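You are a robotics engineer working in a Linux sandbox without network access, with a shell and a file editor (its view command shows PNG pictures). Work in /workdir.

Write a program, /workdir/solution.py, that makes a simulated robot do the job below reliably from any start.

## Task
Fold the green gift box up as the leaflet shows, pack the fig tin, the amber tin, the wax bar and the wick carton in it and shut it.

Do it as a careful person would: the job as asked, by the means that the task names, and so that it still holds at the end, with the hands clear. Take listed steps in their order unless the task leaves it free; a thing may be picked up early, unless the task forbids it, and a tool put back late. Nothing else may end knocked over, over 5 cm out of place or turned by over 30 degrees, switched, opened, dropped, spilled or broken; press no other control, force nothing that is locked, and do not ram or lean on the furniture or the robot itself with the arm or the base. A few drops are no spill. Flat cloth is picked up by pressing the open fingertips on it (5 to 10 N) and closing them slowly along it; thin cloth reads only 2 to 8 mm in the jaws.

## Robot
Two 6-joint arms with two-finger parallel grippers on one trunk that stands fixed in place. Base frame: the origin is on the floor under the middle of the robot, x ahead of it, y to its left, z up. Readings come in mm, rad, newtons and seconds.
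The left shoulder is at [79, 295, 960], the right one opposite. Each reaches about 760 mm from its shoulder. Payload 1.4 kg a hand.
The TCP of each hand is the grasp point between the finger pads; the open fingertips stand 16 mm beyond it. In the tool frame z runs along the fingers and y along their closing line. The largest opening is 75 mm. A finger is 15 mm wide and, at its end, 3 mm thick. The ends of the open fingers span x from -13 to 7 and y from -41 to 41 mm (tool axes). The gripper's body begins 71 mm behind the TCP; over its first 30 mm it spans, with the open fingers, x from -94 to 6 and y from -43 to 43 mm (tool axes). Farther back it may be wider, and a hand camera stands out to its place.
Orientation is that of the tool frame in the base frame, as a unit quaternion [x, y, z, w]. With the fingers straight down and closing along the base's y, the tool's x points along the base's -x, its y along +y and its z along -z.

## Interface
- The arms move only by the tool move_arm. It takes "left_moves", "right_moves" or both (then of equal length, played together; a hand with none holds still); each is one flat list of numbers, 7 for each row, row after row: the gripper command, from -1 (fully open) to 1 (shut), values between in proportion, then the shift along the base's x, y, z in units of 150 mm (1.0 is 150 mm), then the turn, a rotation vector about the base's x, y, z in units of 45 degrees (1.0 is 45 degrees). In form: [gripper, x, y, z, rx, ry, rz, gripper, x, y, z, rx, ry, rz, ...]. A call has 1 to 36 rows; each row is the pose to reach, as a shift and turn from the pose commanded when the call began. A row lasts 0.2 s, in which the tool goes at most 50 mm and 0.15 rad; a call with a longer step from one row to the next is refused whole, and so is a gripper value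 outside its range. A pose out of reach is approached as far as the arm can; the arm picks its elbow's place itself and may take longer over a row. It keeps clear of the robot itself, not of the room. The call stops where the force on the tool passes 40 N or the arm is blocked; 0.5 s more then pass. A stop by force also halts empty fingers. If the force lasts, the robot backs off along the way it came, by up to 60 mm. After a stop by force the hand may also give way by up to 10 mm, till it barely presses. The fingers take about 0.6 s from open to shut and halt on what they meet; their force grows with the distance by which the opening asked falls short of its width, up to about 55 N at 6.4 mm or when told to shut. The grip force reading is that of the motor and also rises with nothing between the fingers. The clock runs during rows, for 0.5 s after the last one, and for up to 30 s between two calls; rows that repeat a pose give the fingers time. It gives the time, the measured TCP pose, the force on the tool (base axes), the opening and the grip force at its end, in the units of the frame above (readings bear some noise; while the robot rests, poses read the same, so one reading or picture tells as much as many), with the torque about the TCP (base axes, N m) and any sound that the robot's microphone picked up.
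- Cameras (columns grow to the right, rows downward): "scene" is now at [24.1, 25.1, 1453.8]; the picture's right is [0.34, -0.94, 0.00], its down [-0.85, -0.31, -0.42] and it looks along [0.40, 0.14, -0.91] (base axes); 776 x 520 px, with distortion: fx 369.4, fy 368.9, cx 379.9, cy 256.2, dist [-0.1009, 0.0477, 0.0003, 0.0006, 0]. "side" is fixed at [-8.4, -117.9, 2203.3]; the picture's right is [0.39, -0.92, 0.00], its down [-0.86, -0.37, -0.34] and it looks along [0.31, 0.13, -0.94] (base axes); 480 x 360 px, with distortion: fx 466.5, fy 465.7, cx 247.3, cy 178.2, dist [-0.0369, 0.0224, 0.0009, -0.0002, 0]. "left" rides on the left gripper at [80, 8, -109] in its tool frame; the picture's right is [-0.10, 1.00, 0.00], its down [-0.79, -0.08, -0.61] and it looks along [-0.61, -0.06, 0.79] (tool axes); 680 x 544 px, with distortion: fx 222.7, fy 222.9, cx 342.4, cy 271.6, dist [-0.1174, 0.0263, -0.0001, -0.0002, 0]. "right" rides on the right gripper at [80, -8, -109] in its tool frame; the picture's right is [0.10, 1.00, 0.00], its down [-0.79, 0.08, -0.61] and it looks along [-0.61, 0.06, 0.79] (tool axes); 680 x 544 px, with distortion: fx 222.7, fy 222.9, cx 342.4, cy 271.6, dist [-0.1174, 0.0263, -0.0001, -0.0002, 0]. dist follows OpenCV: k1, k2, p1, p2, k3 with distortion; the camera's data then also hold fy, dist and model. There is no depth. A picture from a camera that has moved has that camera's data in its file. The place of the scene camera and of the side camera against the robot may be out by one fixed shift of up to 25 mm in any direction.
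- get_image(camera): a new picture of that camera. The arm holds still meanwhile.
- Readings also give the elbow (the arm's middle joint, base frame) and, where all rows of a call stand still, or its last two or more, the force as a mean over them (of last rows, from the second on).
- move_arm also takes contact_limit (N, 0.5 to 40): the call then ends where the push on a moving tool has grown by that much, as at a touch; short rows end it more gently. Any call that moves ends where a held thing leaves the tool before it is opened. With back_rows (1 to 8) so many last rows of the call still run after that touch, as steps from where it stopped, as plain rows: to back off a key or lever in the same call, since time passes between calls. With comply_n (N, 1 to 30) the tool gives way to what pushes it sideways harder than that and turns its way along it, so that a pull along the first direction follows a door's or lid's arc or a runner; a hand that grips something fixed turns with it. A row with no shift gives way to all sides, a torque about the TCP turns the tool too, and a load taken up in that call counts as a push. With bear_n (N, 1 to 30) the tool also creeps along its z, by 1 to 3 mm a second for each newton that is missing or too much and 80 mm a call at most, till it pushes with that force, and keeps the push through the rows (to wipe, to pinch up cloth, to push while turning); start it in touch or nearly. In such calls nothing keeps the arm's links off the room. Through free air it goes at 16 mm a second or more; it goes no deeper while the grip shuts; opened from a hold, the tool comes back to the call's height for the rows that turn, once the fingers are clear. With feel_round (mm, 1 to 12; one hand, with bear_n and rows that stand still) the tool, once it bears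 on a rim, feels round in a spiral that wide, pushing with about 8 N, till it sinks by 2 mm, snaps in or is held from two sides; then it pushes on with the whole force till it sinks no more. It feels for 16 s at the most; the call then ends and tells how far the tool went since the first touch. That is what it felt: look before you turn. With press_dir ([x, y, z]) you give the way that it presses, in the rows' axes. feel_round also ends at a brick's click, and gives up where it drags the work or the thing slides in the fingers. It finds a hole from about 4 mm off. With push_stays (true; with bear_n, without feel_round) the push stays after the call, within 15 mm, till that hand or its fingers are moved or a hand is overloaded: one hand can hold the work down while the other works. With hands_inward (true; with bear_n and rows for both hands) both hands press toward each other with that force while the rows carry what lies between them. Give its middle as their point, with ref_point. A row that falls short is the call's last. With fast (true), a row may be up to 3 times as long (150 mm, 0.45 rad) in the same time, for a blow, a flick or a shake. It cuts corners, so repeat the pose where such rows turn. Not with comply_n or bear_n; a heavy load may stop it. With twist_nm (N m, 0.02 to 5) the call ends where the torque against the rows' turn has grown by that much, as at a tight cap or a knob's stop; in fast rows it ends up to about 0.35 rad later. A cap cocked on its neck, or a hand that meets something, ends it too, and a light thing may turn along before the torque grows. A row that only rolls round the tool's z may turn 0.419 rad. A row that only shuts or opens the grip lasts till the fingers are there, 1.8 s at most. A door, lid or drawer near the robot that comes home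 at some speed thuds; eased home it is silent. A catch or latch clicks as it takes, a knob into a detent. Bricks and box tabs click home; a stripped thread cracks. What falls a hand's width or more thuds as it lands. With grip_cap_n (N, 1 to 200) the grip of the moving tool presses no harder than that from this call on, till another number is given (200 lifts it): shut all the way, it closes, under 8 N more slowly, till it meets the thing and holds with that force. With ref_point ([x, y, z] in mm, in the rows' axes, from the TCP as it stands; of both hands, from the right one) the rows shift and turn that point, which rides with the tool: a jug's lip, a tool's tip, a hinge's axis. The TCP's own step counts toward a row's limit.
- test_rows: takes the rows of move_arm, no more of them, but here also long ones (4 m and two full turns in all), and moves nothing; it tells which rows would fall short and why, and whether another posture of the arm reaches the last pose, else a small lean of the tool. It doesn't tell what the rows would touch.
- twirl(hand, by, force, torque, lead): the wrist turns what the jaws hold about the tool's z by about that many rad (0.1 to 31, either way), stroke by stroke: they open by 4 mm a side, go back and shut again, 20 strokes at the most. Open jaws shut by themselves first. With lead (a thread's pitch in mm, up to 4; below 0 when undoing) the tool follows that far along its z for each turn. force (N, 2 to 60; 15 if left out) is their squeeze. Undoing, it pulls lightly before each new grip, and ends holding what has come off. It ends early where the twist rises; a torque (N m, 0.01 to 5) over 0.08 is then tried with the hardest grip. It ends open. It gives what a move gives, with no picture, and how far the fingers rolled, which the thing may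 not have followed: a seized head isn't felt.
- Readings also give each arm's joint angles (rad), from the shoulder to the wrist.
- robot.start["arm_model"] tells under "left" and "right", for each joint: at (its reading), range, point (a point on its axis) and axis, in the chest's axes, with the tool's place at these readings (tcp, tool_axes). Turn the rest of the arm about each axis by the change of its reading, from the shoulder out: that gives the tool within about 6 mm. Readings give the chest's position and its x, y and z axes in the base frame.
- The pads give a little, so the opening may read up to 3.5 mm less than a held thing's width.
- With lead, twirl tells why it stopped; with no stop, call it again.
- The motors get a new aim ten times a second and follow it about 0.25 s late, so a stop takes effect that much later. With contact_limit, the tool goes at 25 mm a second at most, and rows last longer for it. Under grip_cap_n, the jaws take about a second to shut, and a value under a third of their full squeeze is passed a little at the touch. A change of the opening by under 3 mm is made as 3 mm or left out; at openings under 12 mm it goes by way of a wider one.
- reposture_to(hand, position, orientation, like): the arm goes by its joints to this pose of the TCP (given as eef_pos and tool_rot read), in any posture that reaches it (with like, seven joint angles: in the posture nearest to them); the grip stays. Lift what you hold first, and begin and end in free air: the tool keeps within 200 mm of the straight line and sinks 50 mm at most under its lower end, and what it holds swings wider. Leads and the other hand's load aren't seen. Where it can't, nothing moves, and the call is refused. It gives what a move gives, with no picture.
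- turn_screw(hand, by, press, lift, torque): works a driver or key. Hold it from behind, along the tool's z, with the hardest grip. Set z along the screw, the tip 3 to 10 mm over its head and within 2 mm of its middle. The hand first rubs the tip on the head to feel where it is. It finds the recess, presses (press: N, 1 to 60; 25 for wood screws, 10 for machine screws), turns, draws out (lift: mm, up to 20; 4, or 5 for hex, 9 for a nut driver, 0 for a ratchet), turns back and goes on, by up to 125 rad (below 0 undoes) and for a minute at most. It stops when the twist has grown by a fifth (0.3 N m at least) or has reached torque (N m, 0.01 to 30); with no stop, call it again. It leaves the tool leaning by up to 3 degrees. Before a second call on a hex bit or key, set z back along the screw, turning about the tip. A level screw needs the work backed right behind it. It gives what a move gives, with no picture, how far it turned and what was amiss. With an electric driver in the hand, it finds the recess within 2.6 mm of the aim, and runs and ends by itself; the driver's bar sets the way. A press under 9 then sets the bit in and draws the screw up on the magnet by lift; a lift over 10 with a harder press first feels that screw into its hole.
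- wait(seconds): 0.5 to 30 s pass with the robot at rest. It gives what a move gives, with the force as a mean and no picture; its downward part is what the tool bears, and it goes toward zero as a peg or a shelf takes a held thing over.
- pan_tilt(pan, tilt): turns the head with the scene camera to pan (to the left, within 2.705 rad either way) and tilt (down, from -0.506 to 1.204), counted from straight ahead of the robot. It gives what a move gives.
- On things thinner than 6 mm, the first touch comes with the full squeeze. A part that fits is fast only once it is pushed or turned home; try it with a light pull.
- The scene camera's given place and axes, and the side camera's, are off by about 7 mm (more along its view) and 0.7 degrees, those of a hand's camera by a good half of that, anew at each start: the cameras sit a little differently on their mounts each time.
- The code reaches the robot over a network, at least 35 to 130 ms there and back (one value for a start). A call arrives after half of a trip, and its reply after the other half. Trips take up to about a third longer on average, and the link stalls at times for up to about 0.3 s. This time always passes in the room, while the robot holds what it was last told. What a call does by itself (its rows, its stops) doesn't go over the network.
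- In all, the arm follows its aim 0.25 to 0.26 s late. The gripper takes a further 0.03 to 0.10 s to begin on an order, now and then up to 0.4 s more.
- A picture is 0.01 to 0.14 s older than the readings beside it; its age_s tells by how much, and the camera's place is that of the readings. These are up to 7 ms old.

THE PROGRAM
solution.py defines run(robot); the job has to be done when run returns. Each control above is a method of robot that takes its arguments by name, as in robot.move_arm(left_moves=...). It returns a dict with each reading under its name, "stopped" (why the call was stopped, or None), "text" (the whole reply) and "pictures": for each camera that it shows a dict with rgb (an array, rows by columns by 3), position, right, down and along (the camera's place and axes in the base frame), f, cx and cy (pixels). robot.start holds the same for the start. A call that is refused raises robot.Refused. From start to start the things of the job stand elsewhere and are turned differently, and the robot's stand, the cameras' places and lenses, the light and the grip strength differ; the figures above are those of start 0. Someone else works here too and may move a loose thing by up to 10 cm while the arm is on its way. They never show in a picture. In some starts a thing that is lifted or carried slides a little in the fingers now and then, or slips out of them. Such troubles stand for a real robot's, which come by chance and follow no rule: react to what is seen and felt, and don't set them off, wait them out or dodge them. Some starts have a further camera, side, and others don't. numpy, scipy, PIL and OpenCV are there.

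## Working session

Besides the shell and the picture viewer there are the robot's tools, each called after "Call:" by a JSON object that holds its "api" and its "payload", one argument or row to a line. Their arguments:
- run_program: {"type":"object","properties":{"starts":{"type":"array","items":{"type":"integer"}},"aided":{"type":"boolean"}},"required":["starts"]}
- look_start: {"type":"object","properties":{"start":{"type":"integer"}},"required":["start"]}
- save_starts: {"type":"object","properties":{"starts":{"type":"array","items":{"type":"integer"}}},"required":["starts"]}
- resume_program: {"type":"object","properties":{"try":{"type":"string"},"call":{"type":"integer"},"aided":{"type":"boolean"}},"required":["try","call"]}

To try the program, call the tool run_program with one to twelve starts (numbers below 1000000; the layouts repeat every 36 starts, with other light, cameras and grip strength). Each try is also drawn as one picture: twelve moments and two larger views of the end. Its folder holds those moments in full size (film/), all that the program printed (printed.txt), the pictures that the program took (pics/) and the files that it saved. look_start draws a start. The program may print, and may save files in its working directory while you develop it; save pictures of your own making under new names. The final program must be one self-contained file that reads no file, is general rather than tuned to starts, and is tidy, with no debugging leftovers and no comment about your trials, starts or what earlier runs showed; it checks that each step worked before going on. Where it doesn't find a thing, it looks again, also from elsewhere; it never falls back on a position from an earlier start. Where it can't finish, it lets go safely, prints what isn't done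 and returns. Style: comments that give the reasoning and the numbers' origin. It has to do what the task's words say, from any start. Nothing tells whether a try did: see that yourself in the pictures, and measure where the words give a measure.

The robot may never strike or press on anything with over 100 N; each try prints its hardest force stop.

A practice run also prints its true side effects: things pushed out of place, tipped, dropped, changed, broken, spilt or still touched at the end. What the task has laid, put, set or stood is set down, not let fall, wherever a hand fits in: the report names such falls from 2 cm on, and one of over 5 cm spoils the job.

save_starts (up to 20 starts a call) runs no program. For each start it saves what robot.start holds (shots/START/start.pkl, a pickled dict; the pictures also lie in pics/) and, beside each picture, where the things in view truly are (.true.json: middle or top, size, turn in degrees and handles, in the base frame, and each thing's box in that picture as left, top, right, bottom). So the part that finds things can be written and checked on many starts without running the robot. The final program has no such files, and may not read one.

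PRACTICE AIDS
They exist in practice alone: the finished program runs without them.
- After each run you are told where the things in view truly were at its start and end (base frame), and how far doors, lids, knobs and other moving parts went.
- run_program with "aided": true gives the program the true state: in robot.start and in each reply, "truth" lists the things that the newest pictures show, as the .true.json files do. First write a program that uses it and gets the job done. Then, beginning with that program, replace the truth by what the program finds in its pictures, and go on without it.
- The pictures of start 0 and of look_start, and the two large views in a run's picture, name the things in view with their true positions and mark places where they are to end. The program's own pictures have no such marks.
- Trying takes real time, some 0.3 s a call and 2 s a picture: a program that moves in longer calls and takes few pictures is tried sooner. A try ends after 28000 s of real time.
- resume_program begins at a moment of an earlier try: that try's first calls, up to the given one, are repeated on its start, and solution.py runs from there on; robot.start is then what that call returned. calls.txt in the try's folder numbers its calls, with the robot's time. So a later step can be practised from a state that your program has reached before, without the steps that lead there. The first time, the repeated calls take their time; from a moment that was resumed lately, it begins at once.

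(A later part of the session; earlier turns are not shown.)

```bash
cd /workdir && cat new/f_steps.py
```

```text
def haul(rig):
    """Slides the box to its stand, held by a standing side; a wide turn takes several holds."""
    for _ in range(7):
        if rig.at_stand(12, 4):
            return

        def grasp(side, roll, nod, f, depth, angle=90, width=None, lift=0):
            """A hold on a side, with the box the fraction f of its way along."""
            x, y, yaw = rig.placed() + f * (rig.stand - rig.placed())
            tip, M = (WALL - depth) * ray(angle) + (0, HALF_V, lift), np.diag([1, SIDE[side], 1])
            R = rz(yaw) @ M @ rx(angle - 90) @ M @ rz(roll) @ ry(-nod) @ DOWN
            return (x, y, rig.box()[1][2]) + rz(yaw) @ M @ tip - R @ TIP, R, width, np.zeros(6)

        # Of all holds, that one is taken which gets the box farthest within the arm's reach.
        steps, options = np.linspace(0, 1, 13), []
        for name, side, roll, nod in product(HANDS, HANDS, (0, 180), (0, 15, 30)):
            angle = rig.folds[side + " side"]
            if angle > 60:
                margins = np.minimum.accumulate([min(margin(rig, name, *grasp(side, roll, nod, f, depth, a)[:2])
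                                                     for depth in (28, -30) for a in {90, 90 if f else angle}) for f in steps])
                n = (margins > 0.7).sum()
                options.append((n, min(margins[n - 1], 1.5) - nod / 30 + (side == "left"), name, (side, roll, nod), angle))
        n, _, name, how, angle = max(options)
        if n < 2:
            break
        hand, steps = Hand(rig, name), steps[:n]
        rig.park(OTHER[name])
        hand.go(*hand.rise(), grasp(*how, 0, -30, angle, 40))
        hand.look()
        hand.go(grasp(*how, 0, 28, angle), step=15)
        hand.grip(0)
        hand.go(grasp(*how, 0, 28, angle), rest=3)
        # Lifted by 3 mm, the card does not drag under the weight of the sagging hand.
        hand.go(*(grasp(*how, f, 28, lift=3) for f in steps), grasp(*how, steps[-1], 28), step=20, turn=0.08)
        rig.place(rig.placed() + steps[-1] * (rig.stand - rig.placed()))
        rig.unsure(5, 3)
        hand.grip(40)
        hand.go(grasp(*how, 0, 28), grasp(*how, 0, 28), grasp(*how, 0, -30), step=15)
        hand.look()
        hand.park()
    raise Unfinished("the box could not be moved to where the hands can work on it")


# ---------------------------------------------------------------- the goods

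# Places in the box (u, v), in the order of packing, and the hand that packs each. They leave 18 mm to
# the sides for the fingers and the wings, and 11 mm to the front wall for the flap.
SEATS = {"fig tin": (-28, -40, "right"), "amber tin": (28.5, -40, "right"), "wax bar": (3, 48.5, "left"), "wick carton": (3, 6.5, "left")}
# The fingertips grip 3 mm over the table. Leaning by 20 degrees, the hand reaches all over the table,
# and its body clears the box's walls; other leans serve to move a thing out of a tight spot.
GRIP_HEIGHT, PACK_NOD = 3, 20
NODS = -30, -15, 0, 10, 20, 30, 38, 44, 48


def across(name):
    """The width by which a thing is gripped."""
    return np.ptp(GOODS[name][0][:, 1])


def in_hand(name, nod, scale=1.0):
    """The corners of a held thing in the tool frame."""
    return (scale * GOODS[name][0] + (0, 0, 9 - GRIP_HEIGHT)) @ ry(-nod) @ DOWN + TIP


def top_rim(name, pose):
    """Points round the top of a thing that lies at a pose."""
    top = GOODS[name][0][GOODS[name][0][:, 2] > 0]
    if len(top) == 4:
        top = np.vstack([np.linspace(top[i], top[j], 8) for i, j in ((0, 1), (1, 3), (3, 2), (2, 0))])
    return top * (1, 1, 2) @ rz(pose[2]).T + (*pose[:2], TABLE)


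def over(rig, place, z, yaw, nod, width=None, push=0):
    """A waypoint with the fingertips z over a place of the table; the hand faces and leans toward yaw."""
    R = rz(yaw) @ ry(-nod) @ DOWN
    return np.array([*place[:2], rig.box()[1][2] + z]) - R @ TIP, R, width, np.r_[down(push), 0, 0, 0]


def seat(rig, name):
    """The pose of a thing in the box; its yaw is also the way that the hand faces as it puts it there."""
    (u, v, hand), (B, origin) = SEATS[name], rig.box()
    return np.array([*(origin + B @ (u, v, 0))[:2], rig.placed()[2] + 180 * (hand == "right")])


def seat_moves(rig):
    """What the packing asks of the hands at the box, for the choice of its stand."""
    for name, (*_, hand) in SEATS.items():
        pose = seat(rig, name)
        rig.move({hand: [over(rig, pose, z, pose[2], PACK_NOD) for z in (75, GRIP_HEIGHT)]})
        rig.park(hand)


def obstacles(rig, name):
    """Points on the standing card and on the other goods."""
    rims = rig.rims()
    return np.vstack([rims[rims[:, 2] > TABLE + 6], *(top_rim(other, pose) for other, pose in rig.goods.items() if other != name),
                      (0, 0, 0)])


def shortfall(points, others, gap):
    """How much higher points would have to be to clear all others that lie within a gap of them in plan."""
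    return ((others[:, 2] + 6 - points[:, 2:]) * (cdist(points[:, :2], others[:, :2]) < gap)).max()


def grip_margin(rig, name, hand, place, yaw, nod, others):
    """How safely a hand can come down round a thing at a place."""
    p, R = over(rig, place, GRIP_HEIGHT, yaw, nod)[:2]
    fingers = np.array([(x, side * (across(name) / 2 + 13), z) for side in (-1, 1) for x, z in ((2, 16), (-8, 6), (-25, -15), (2, -15))])
    if shortfall(p + HULL @ R.T, others, 28) > 0 or shortfall(p + fingers @ R.T, others, 10) > 0:
        return -1
    return min(1.5, margin(rig, hand, p, R), margin(rig, hand, p + 60 * Z, R))


def hidden(rig, name, hand, pose, yaw, nod):
    """The share of a thing that the card hides from the camera of a hand that stands over it."""
    (p, R, *_), (B, origin) = over(rig, pose, 55, yaw, nod), rig.box()
    return sight_lines(frames(rig.folds), (p + R @ EYE - origin) @ B, (top_rim(name, pose) - origin) @ B)[0].mean()


def grips(rig, name, hand, pose, nods):
    """The ways (margin, yaw, nod) to take a thing that lies at a pose, best first."""
    others, ways = obstacles(rig, name), []
    for yaw, nod in product(range(-180, 180, 20) if "tin" in name else (pose[2], pose[2] + 180), nods):
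        value = grip_margin(rig, name, hand, pose, yaw, nod, others)
        if value > 0 and hidden(rig, name, hand, pose, yaw, nod) > 0.15:
            value = 0.05 + value / 100
        ways.append((value * (1 - abs(nod - PACK_NOD) / 150 - abs(wrap(yaw)) / 3000), yaw, nod))
    return sorted(ways, reverse=True)


def sight(rig, name, view, least=0.8):
    """Notes where a view shows a thing. One that is in full sight covers its outline by 0.85 or more."""
    pose, goodness = locate_good(view, name, lambda place: inside_table(rig, place) > 8)
    if goodness > least:
        rig.goods[name] = pose
    return goodness > least


def find_goods(rig, names):
    """Looks for things from ever more places, till each has been seen in full."""
    missing, views = set(names), []

    def search(camera):
        if missing:
            views.append(rig.over_table(camera))
            missing.difference_update([name for name in missing if sight(rig, name, views[-1])])

    for camera in ("scene", *HANDS):
        search(camera)
    if missing:
        unclamp(rig)
        rig.stand_back()
        for camera in ("scene", *HANDS):
            search(camera)
    for hand, (x, y, yaw) in product(HANDS, ((300, 260, -60), (300, 100, 0), (400, 260, -30), (330, 100, 70))):
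        waypoint = over(rig, (x, SIDE[hand] * y), 190, SIDE[hand] * yaw, 0, 75)
        if missing and margin(rig, hand, *waypoint[:2]) > 0.5:
            rig.park(OTHER[hand])
            rig.move({hand: [waypoint]})
            search(hand)
    for name in missing:
        if not any(sight(rig, name, view, least) for least in (0.72, 0.6) for view in views):
            raise Unfinished(f"the {name} is not to be seen")


def holds(rig, name, hand):
    return abs(rig.opening(hand) - across(name) + 1) < 4


def hover(rig, name, hand, yaw, nod, width):
    """Brings a hand over a thing for a last look from close by, since someone may have moved it. Returns its pose."""
    before, arm = rig.goods[name], Hand(rig, hand)
    rig.park(OTHER[hand])
    arm.go(*arm.rise(), rig.within_reach(hand, over(rig, before, rig.ceiling(), yaw, nod, width)),
           over(rig, before, 55, yaw, nod), grip_cap_n=200)
    seen = sight(rig, name, rig.over_table(hand), 0.72) or hidden(rig, name, hand, before, yaw, nod) > 0.15
    if not seen or np.linalg.norm((rig.goods[name] - before)[:2]) > 25:
        raise Blocked(f"the {name} is not where it was")
    return rig.goods[name]


def fetch(rig, name, hand, yaw, nod):
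    """Takes hold of a thing. Returns the way that the hand then faces."""
    pose, arm = hover(rig, name, hand, yaw, nod, across(name) + 22), Hand(rig, hand)
    yaw += 0 if "tin" in name else wrap(pose[2] - yaw, 180)
    arm.go(over(rig, pose, 32, yaw, nod), over(rig, pose, 12, yaw, nod), step=10, rest=0)
    arm.go(over(rig, pose, GRIP_HEIGHT, yaw, nod), step=2.5)
    arm.grip(0)
    # 12 N hold all four things and leave no dent in the wax or the carton.
    # Fingertips that bear on the table do not slide with so little, and are eased off it.
    for lift in (0, 3, 6):
        arm.go(over(rig, pose, GRIP_HEIGHT + lift, yaw, nod), rest=5, grip_cap_n=12)
        if rig.opening(hand) < across(name) + 3:
            break
    if not holds(rig, name, hand):
        raise Blocked(f"the {name} is not between the fingers")
    rig.load = name, hand, np.array([*pose[:2], yaw]), nod
    return yaw


def carry(rig, name, hand, start, end, nod, lowest, detours=()):
    """Carries a held thing from one pose to over another, on the way that is the lowest."""
    others, options = obstacles(rig, name), []
    for detour in ([], *([d] for d in detours)):
        corners = [start, *([*d[:2], end[2]] for d in detour), end]
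        way = [over(rig, pose, 0, pose[2], nod) for pose in corners]
        poses = [between(a[:2], b[:2], f) for a, b in zip(way, way[1:]) for f in np.linspace(0, 1, 15)]
        z = max(lowest, *(shortfall(p + np.vstack([HULL, in_hand(name, nod)]) @ R.T, others, 28) + 8 for p, R in poses))
        way = [over(rig, start, min(z, 55), start[2], nod), *(rig.within_reach(hand, over(rig, pose, z, pose[2], nod)) for pose in corners)]
        risk = sum(np.clip(1 - margin(rig, hand, *row), 0, 2) for row in rig.sample({hand: way}, 25, 0.12)[hand])
        options.append((z + 5 * len(detour) + 40 * risk, way))
    rig.move({hand: min(options, key=lambda option: option[0])[1]}, step=25, carrying=True)


def set_down(rig, name, hand, pose, nod, opening):
    arm = Hand(rig, hand)
    arm.go(over(rig, pose, 30, pose[2], nod), over(rig, pose, 14, pose[2], nod), step=12, rest=0, carrying=True)
    arm.go(over(rig, pose, GRIP_HEIGHT, pose[2], nod), step=2.5, carrying=True)
    arm.grip(rig.opening(hand) + opening)
    rig.load = None
    arm.go(over(rig, pose, GRIP_HEIGHT + 1, pose[2], nod), rest=3, grip_cap_n=200)
    arm.go(over(rig, pose, 70, pose[2], nod), step=15)
    rig.goods[name] = pose


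def clearance(name, pose, zone):
    """How far a thing at a pose stays off the points of a zone."""
    return cdist(np.vstack([top_rim(name, pose)[:, :2], pose[:2]]), zone).min()


def drag(rig, name):
    """Draws a thing that the open fingers cannot get round to where they can, with the shut ones on its top."""
    hand, start, others = SEATS[name][2], rig.goods[name], obstacles(rig, name)

    def worth(shift):
        gap = min(clearance(name, start + f * shift, others[:, :2]) for f in (0.25, 0.5, 0.75, 1))
        return min(grips(rig, name, hand, start + shift, [PACK_NOD])[0][0], gap / 10,
                   (inside_table(rig, start + shift) - 35) / 10) - np.linalg.norm(shift) / 500

    def safety(way):
        waypoints = [over(rig, start + f * shift, z, *way) for f in (0, 1) for z in (top, 55)]
        clear = all(shortfall(p + HULL @ R.T, others, 28) <= 0 for p, R, *_ in waypoints)
        return min(1, *(margin(rig, hand, *waypoint) for waypoint in waypoints)) - 9 * (not clear) - abs(way[1]) / 200

    top, shift = np.ptp(GOODS[name][0][:, 2]), max((d * heading(a) for d in (50, 90) for a in range(0, 360, 30)), key=worth)
    way = max(product(range(-180, 180, 30), NODS), key=safety)
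    if safety(way) < 0:
        raise Unfinished(f"the {name} is out of reach")
    pose, arm = hover(rig, name, hand, *way, 60), Hand(rig, hand)
    arm.go(over(rig, pose, 40, *way, 0), over(rig, pose, top + 6, *way), step=6)
    # The rubber tips hold better than the table does; 4 N leave no dent.
    arm.go(over(rig, pose, top, *way), over(rig, pose, top, *way, push=4), step=3, rest=2)
    arm.go(over(rig, pose + shift, top, *way, push=4), step=6, rest=2)
    arm.go(over(rig, pose + shift, top, *way), over(rig, pose + shift, 55, *way), over(rig, pose + shift, 70, *way, 60), step=10)
    rig.goods[name] = pose + shift


def plan_aside(rig, name, ways, now, later):
    """The grip (yaw, nod) and the new pose for a thing that has to leave a zone, and if it can also a
    later one. Spots are worth their distance from the zones, up to 30 mm, and their safety for the hand."""
    hand, start, others = SEATS[name][2], rig.goods[name], obstacles(rig, name)
    spots = PLAN[::5, ::5, :2].reshape(-1, 2)
    spots = spots[inside_table(rig, spots) > 40]
    gaps = [cKDTree(zone).query(spots)[0] - across(name) / 2 for zone in (now, later, others[:, :2])]
    worth = np.minimum(gaps[0], 30) / 15 + np.minimum(gaps[1], 30) / 20 - np.linalg.norm(spots - start[:2], axis=1) / 1000
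    best = -np.inf, None
    for k in np.argsort(-worth):
        if worth[k] + 1.5 < best[0]:
            break
        if gaps[0][k] > 5 and gaps[2][k] > 28 and np.linalg.norm(spots[k] - SHOULDER[:2] * (1, -SIDE[hand])) < 650:
            for yaw in range(-135, 136, 30):
                pose = np.array([*spots[k], yaw])
                if grip_margin(rig, name, hand, pose, yaw, PACK_NOD, others) > 0.3:
                    spare = min(clearance(name, pose, now), 30) / 15 + min(clearance(name, pose, later), 30) / 20 \
                        - np.linalg.norm(pose[:2] - start[:2]) / 1000
                    for value, *grip in {way[2]: way for way in ways[::-1] if way[0] > 0}.values():
                        value = spare + 1.5 * min(1, value, *(grip_margin(rig, name, hand, pose, yaw, nod, others) for nod in {grip[1], PACK_NOD}))
                        best = max(best, (value, (*grip, pose)), key=lambda option: option[0])
    if best[1] is None:
        raise Unfinished(f"there is no place to put the {name} out of the way")
    return best[1]


def put_aside(rig, name, now, later):
    hand = SEATS[name][2]
    ways = grips(rig, name, hand, rig.goods[name], NODS)
    if ways[0][0] <= 0:
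        return drag(rig, name)
    yaw, nod, pose = plan_aside(rig, name, ways, now, later)
    yaw = fetch(rig, name, hand, yaw, nod)
    carry(rig, name, hand, [*rig.goods[name][:2], yaw], pose, nod, 25)
    set_down(rig, name, hand, pose, nod, 16)
< truncated lines 293-305 >
... that has slid down in the fingers looks as if it lay farther back, so that is not believed.
    return np.clip(pose[0], 2, 9) if goodness > 0.7 else 4


def pack_one(rig, name):
    """Puts a thing in its seat, or first where the hand can take it as the seat needs."""
    hand, (B, origin) = SEATS[name][2], rig.box()
    value, yaw, nod = grips(rig, name, hand, rig.goods[name], [PACK_NOD])[0]
    if value < 0.1:
        return put_aside(rig, name, rig.rims()[:, :2], rig.rims()[:, :2])
    yaw = fetch(rig, name, hand, yaw, nod)
    carry(rig, name, hand, [*rig.goods[name][:2], yaw], seat(rig, name), nod, 70, [origin + B @ (u, v, 0) for u in (0, 60) for v in (-150, 150)])
    view = rig.picture(hand)
    rig.look(hand, view=view)
    pose = seat(rig, name)
    set_down(rig, name, hand, pose - overhang(rig, name, hand, view) * heading(pose[2]), nod, 6)
    sight(rig, name, rig.over_table(hand))


# ---------------------------------------------------------------- the job

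def let_go(rig):
    """Puts back what is carried, opens the fingers and takes both hands away."""
    if rig.load:
        (name, hand, pose, nod), rig.load = rig.load, None
        if holds(rig, name, hand):
            with suppress(Blocked):
                rig.move({hand: [*Hand(rig, hand).rise(), rig.within_reach(hand, over(rig, pose, rig.ceiling(), pose[2], nod))]}, step=25, carrying=True)
                set_down(rig, name, hand, pose, nod, 16)
    for hand in HANDS:
        if hand not in rig.parked:
            arm = Hand(rig, hand)
            # Fingers that are shut on nothing stay so, and those on card open only as far as the box has room.
            arm.grip(75 if rig.opening(hand) > 4 else 30 * (rig.opening(hand) > 0.7))
            with suppress(Blocked):
                arm.go(arm.rise()[0], rest=3, grip_cap_n=200)
    for hand in HANDS:
        try:
            rig.park(hand)
        except Blocked:
            rig.jump(hand, (np.array([260, SIDE[hand] * 370, 1000]), DOWN))
            rig.parked.add(hand)
    rig.clamped = False


def inspect(rig, guesses=({},)):
    """Measures the box with the hands away; if it is not where it was, it is searched on the whole table."""
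    rig.park("right")
    if not rig.clamped:
        rig.park("left")
    rig.unsure(3, 2)
    loose = {fold: 6 for guess in guesses for fold in guess}
    try:
        if rig.look("scene", loose, guesses):
            return
    except Blocked:
        pass
    unclamp(rig)
    rig.stand_back()
    view = rig.over_table("scene")
    pose = locate_box(view, rig.folds, rig.placed())
    rig.place((*pose[:2], wrap(pose[2] + 90) - 90))
    rig.unsure(8, 2)
    try:
        rig.look("scene", loose, guesses, view)
    except Blocked:
        raise Unfinished("the box is not in any state that is known")


def insist(rig, action, *arguments):
    """For looks and other actions that do no harm when begun anew."""
    for _ in range(2):
        try:
            return action(*arguments)
        except Blocked as why:
            print(why)
            let_go(rig)
    return action(*arguments)


def attempt(rig, what, step, check, tries=5):
    """Does a step till its check, which looks for itself, is content."""
    for _ in range(tries):
        try:
            step()
        except Blocked as why:
            print(f"{what}: {why}")
            let_go(rig)
        if insist(rig, check):
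            return
    raise Unfinished(f"could not {what}")


def measure(rig, fold):
    """The angle of a fold, whatever it may be. The panel that it hangs on may have moved too, and a side
    bends its ears back on the table."""
    parent, ears = PANELS[fold][0], [name for name in FOLDS if "ear" in name and PANELS[name][0] == fold]
    rig.play[fold], moved = 2, {parent: rig.folds[parent]} if parent in rig.play else {}
    inspect(rig, [{**guess, **moved, **dict.fromkeys(ears, bent)} for guess in near(fold, 50, 50) for bent in ((-32, -18, -4) if ears else (0,))])
    return rig.folds[fold]


def fold_step(rig, fold, step, least, tries=5):
    """A step that leaves a fold at an angle of at least so many degrees."""
    begin(rig, fold)
    attempt(rig, f"fold the {fold}", step, lambda: measure(rig, fold) > least, tries)


def make_room(rig, now, later):
    """Puts aside the goods that lie in a zone of the table."""
    def away(name):
        return clearance(name, rig.goods[name], now) > 4

    def check(name):
        if not sight(rig, name, rig.over_table(SEATS[name][2])):
            find_goods(rig, [name])
        return away(name)

    # The thing that is easiest to take goes first, which makes room round the others.
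    for _ in GOODS:
        names = [name for name in GOODS if not away(name)]
        if names:
            name = max(names, key=lambda name: grips(rig, name, SEATS[name][2], rig.goods[name], (0, 20))[0][0])
            attempt(rig, f"put the {name} aside", lambda: put_aside(rig, name, now, later), lambda: check(name), 6)


def find_blank(rig):
    """Turns the head till the scene camera shows the flat blank; there it stays. Returns that view."""
    rig.stand_back()
    for pan, tilt in ((0.0, 1.05), (0.0, 1.15), (0.25, 1.05), (-0.25, 1.05)):
        rig.call("pan_tilt", pan=pan, tilt=tilt)
        view = rig.over_table("scene")
        pose = locate_box(view, {}, (400, 0))
        rig.place((*pose[:2], wrap(pose[2] + 90) - 90))
        rig.P[BOX, BOX] = slid(20, 2)[BOX, BOX] + np.diag([0, 0, 9, 0, 0, 0])
        with suppress(Blocked):
            if rig.look("scene", view=view):
                return view
    raise Unfinished("the blank is not to be seen")


def survey(rig):
    """Finds the blank, the table, the leaflet and the goods, and calibrates both arms on the blank."""
    for hand in HANDS:
        view, (p, R) = View(rig.robot.start["pictures"][hand]), rig.reading(hand)
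        rig.mount[hand] = fit_mount(view, R.T @ view.R, (view.t - p) @ R)
    view = insist(rig, find_blank, rig)

    def find_site():
        rig.leaflet = locate_leaflet(rig.over_table("scene", view), rig.placed())
        # The leaflet stands on the table, if not with the whole of its foot.
        rig.table = locate_table(view, [rig.placed()[:2], rig.leaflet[:2], rig.leaflet[:2] + 330 * heading(rig.leaflet[2] + 90)[:2]])

    find_site()
    # Four looks in postures like those of the work tell the six joints' errors apart.
    for name in HANDS:
        hand = Hand(rig, name, -rig.placed()[2])
        for place, R in (((0, 100, 130), lean(0, 0)), ((-100, 80, 60), lean(-70, 25, -100)),
                         ((60, 100, 70), lean(-90, 30, 30)), ((-20, 40, 50), lean(90, 15))):
            options = (hand.at(np.add(place, (dx, dy, 0)), R) for dx, dy in sorted(product(range(-160, 121, 40), (-80, -40, 0, 40, 80)), key=np.linalg.norm))
            waypoint = next((option for option in options if margin(rig, name, *option[:2]) > 1), None)
            if waypoint:
                try:
                    hand.go(waypoint)
                    hand.look()
                except Blocked:
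                    insist(rig, inspect, rig)
        insist(rig, hand.park)
    # The scene camera's own error is now known too.
    find_site()
    insist(rig, find_goods, rig, [name for name in GOODS if not sight(rig, name, view)])
    rig.first, rig.stands, rig.zones = plan(rig)


def first_ways(rig, side):
    """How a side is best pried and swept up where the blank lies, with nothing yet to move it by: the
    margin, and the arguments of both moves. The side's own hand, with little lean, is preferred."""
    pose = rig.placed()

    def best(move, folds, *more):
        ways = sorted(product(HANDS, (0, 180), (0, 15, 30), *more), key=lambda how: (how[0] != side) + np.abs(how[2:]) @ (0.07, 0.01)[:len(how) - 2])
        found = -np.inf, None
        for rank, how in enumerate(ways):
            price = 0.4 * rank / len(ways)
            if 1 - price > found[0]:
                value = Rehearsal(pose, folds, move, side, *how).margin(rig, pose, found[0] + price) - price
                found = max(found, (value, how), key=lambda option: option[0])
        return found

    values, ways = zip(best(pry, {}), best(sweep, {side + " side": 10}, (0, -70, 70, -130, 160)))
    return min(values), *ways


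def plan(rig):
    """Chooses the side to begin with, and a stand for the box in each later step. Returns that side, the
    stands, and the zone of the table that each step needs."""
    pose, ways = rig.placed(), {side: first_ways(rig, side) for side in HANDS}
    first = max(HANDS, key=lambda side: ways[side][0])
    second, rehearsal = OTHER[first], Rehearsal(pose, {}, side_moves, first, *ways[first][1:])
    stands, zones = {first + " side": pose}, {first + " side": rehearsal.footprint(pose)}

    # The folds as they stand between the steps.
    sides = {fold: 90 if "side" in fold else -33 for fold in FOLDS if "side" in fold or "ear" in fold}
    ears = dict.fromkeys(sides, 90)
    walled = {**ears, **dict.fromkeys(LOCKED, 90)}
    tray = {**walled, "back wall": 32}
    bent = {**tray, **dict.fromkeys(LID_FOLDS, 60)}
    # The lid needs 285 mm to swing round to the right, and the tins a strip beyond that.
    y = max(20, rig.table[1] + 365)
    # Sides and ears are folded with the lid pointing away, so that each hand has its own side. From then on
    # the lid points to the right, and the left hand holds the front wall. Steps of a group share a stand if they can.
    groups = [((385, y - 20, 0), {second + " side": ({fold: sides[fold] for fold in sides if first in fold}, side_moves, second),
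                                  **{ear: (sides, ear_moves, ear) for ear in EARS}}),
              ((380, y, -88), {"front wall": (ears, front_moves), "back wall": (walled, back_moves)}),
              *(((370, 0, yaw), {name: (tray, bend_moves, name)}) for name, (_, _, yaw, _) in LID_FOLDS.items()),
              ((370, 20, -88), {**{wing + " crease": (bent, flatten_moves, wing) for wing in WINGS},
                                "goods": (bent, seat_moves), "lid": (bent, shut_moves)})]
    for wish, steps in groups:
        rehearsals = {name: Rehearsal((0, 0, wish[2]), *step) for name, step in steps.items()}
        common = choose_stand(rig, rehearsals.values(), wish)
        for name, rehearsal in rehearsals.items():
            before, pose, folds = pose, choose_stand(rig, [rehearsal], common, 0.35), steps[name][0]
            # While a wing is creased, the lid is pressed down on the table.
            flat = swept({**folds, "back wall": 0} if "crease" in name else folds, pose, pose)
            stands[name], zones[name] = pose, np.vstack([rehearsal.footprint(pose), swept(folds, before, pose), flat])
    # By the time that the lid is shut, no goods lie about.
    del zones["lid"]
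    return first, stands, zones


def begin(rig, step):
    """Clears the table for a step."""
    rig.stand, zones = rig.stands[step], list(rig.zones.values())[list(rig.zones).index(step):]
    make_room(rig, zones[0], np.vstack(zones))


def fold_sides(rig):
    first, second = rig.first, OTHER[rig.first]
    # Prying hangs on friction and does not take every time, so it is given more tries.
    fold_step(rig, first + " side", lambda: side_moves(rig, first, *first_ways(rig, first)[1:]), 78, 8)
    fold_step(rig, second + " side", lambda: (haul(rig), side_moves(rig, second)), 78, 8)


def fold_ears(rig):
    for ear in EARS:
        fold_step(rig, ear, lambda: (haul(rig), ear_moves(rig, ear)), 65)


def fold_front(rig):
    def check():
        inspect(rig, [dict(zip(FRONT, angles)) for angles in ((90, 90, 90), *product((3, 25, 50), (3, 30, 55), (3, 30, 60)))])
        # The wall springs back to some 50 degrees unless the inner wall is caught. Whether that is by
        # its tabs cannot be seen from above, but they click.
        if rig.folds["front wall"] > 75:
            rig.folds.update(zip(FRONT, (90, 82, 97)))
        return rig.folds["front wall"] > 75 and rig.locked

    begin(rig, "front wall")
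    attempt(rig, "turn the box", lambda: haul(rig), lambda: rig.at_stand(12, 4))
    # A pull on a side would spring an inner wall that is only wedged, so the box is left if it is near its stand.
    attempt(rig, "fold and lock the front wall", lambda: (rig.at_stand(25, 8) or haul(rig), front_moves(rig)), check, 7)
    rig.folds.update(dict.fromkeys(LOCKED, 90))
    rig.play = {fold: sd for fold, sd in rig.play.items() if fold not in LOCKED}


def fold_back(rig):
    rig.play["lid"] = 2
    fold_step(rig, "back wall", lambda: back_moves(rig), 15)
    rig.play["back wall"] = 4


def settle_box(rig):
    """Leaves the box at its stand, and the left hand out of the way."""
    if not rig.at_stand(15, 5):
        rig.park("right")
        clamp(rig)
    unclamp(rig)


def fold_lid_flaps(rig):
    for name in LID_FOLDS:
        fold_step(rig, name, lambda: bend_moves(rig, name), 42)
    for name in WINGS:
        begin(rig, name + " crease")
        attempt(rig, f"crease the {name}", lambda: (settle_box(rig), flatten_moves(rig, name)), lambda: rig.folds[name] > 88 or measure(rig, name) > 85)


def pack_goods(rig):
    def check(name):
        if not in_box(rig, name):
            inspect(rig)
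            find_goods(rig, [name])
        return in_box(rig, name)

    begin(rig, "goods")
    attempt(rig, "slide the box into reach", lambda: settle_box(rig), lambda: rig.at_stand(20, 5))
    for name in SEATS:
        attempt(rig, f"pack the {name}", lambda: pack_one(rig, name), lambda: check(name), 8)


def shut_lid(rig):
    open_ = {fold: rig.folds[fold] for fold in ("back wall", "lid", *LID_FOLDS)}

    def turn():
        """How far the lid has come round: 180 degrees when it lies level. Its picture tells that to about 3."""
        return rig.folds["back wall"] + rig.folds["lid"]

    def check():
        inspect(rig, [dict.fromkeys(open_, 90), *({**open_, "back wall": wall, "lid": lid} for wall in (30, 50, 70) for lid in (0, 20, 40, 60))])
        return turn() > 174

    rig.stand = rig.stands["lid"]
    insist(rig, inspect, rig)
    attempt(rig, "shut the lid", lambda: press_moves(rig) if turn() > 150 else shut_moves(rig), check)


# In the leaflet's order.
STAGES = {"finding the things": survey, "the sides": fold_sides, "the ears": fold_ears, "the front wall": fold_front,
          "the back wall": fold_back, "the lid's wings and flap": fold_lid_flaps, "packing": pack_goods, "shutting the lid": shut_lid}


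def run(robot):
    rig, left_to_do = Rig(robot), list(STAGES)
    try:
        for name, stage in STAGES.items():
            stage(rig)
            left_to_do.remove(name)
    except Exception as why:    # whatever it was, the hands have to let go
        print(f"Stopped: {why}. Not done: {', '.join(left_to_do)}.")
    try:
        let_go(rig)
    except Blocked as why:
        print(f"The hands are open, but could not be taken away: {why}")
    if not left_to_do:
        print("The box is folded, packed and shut.")
```

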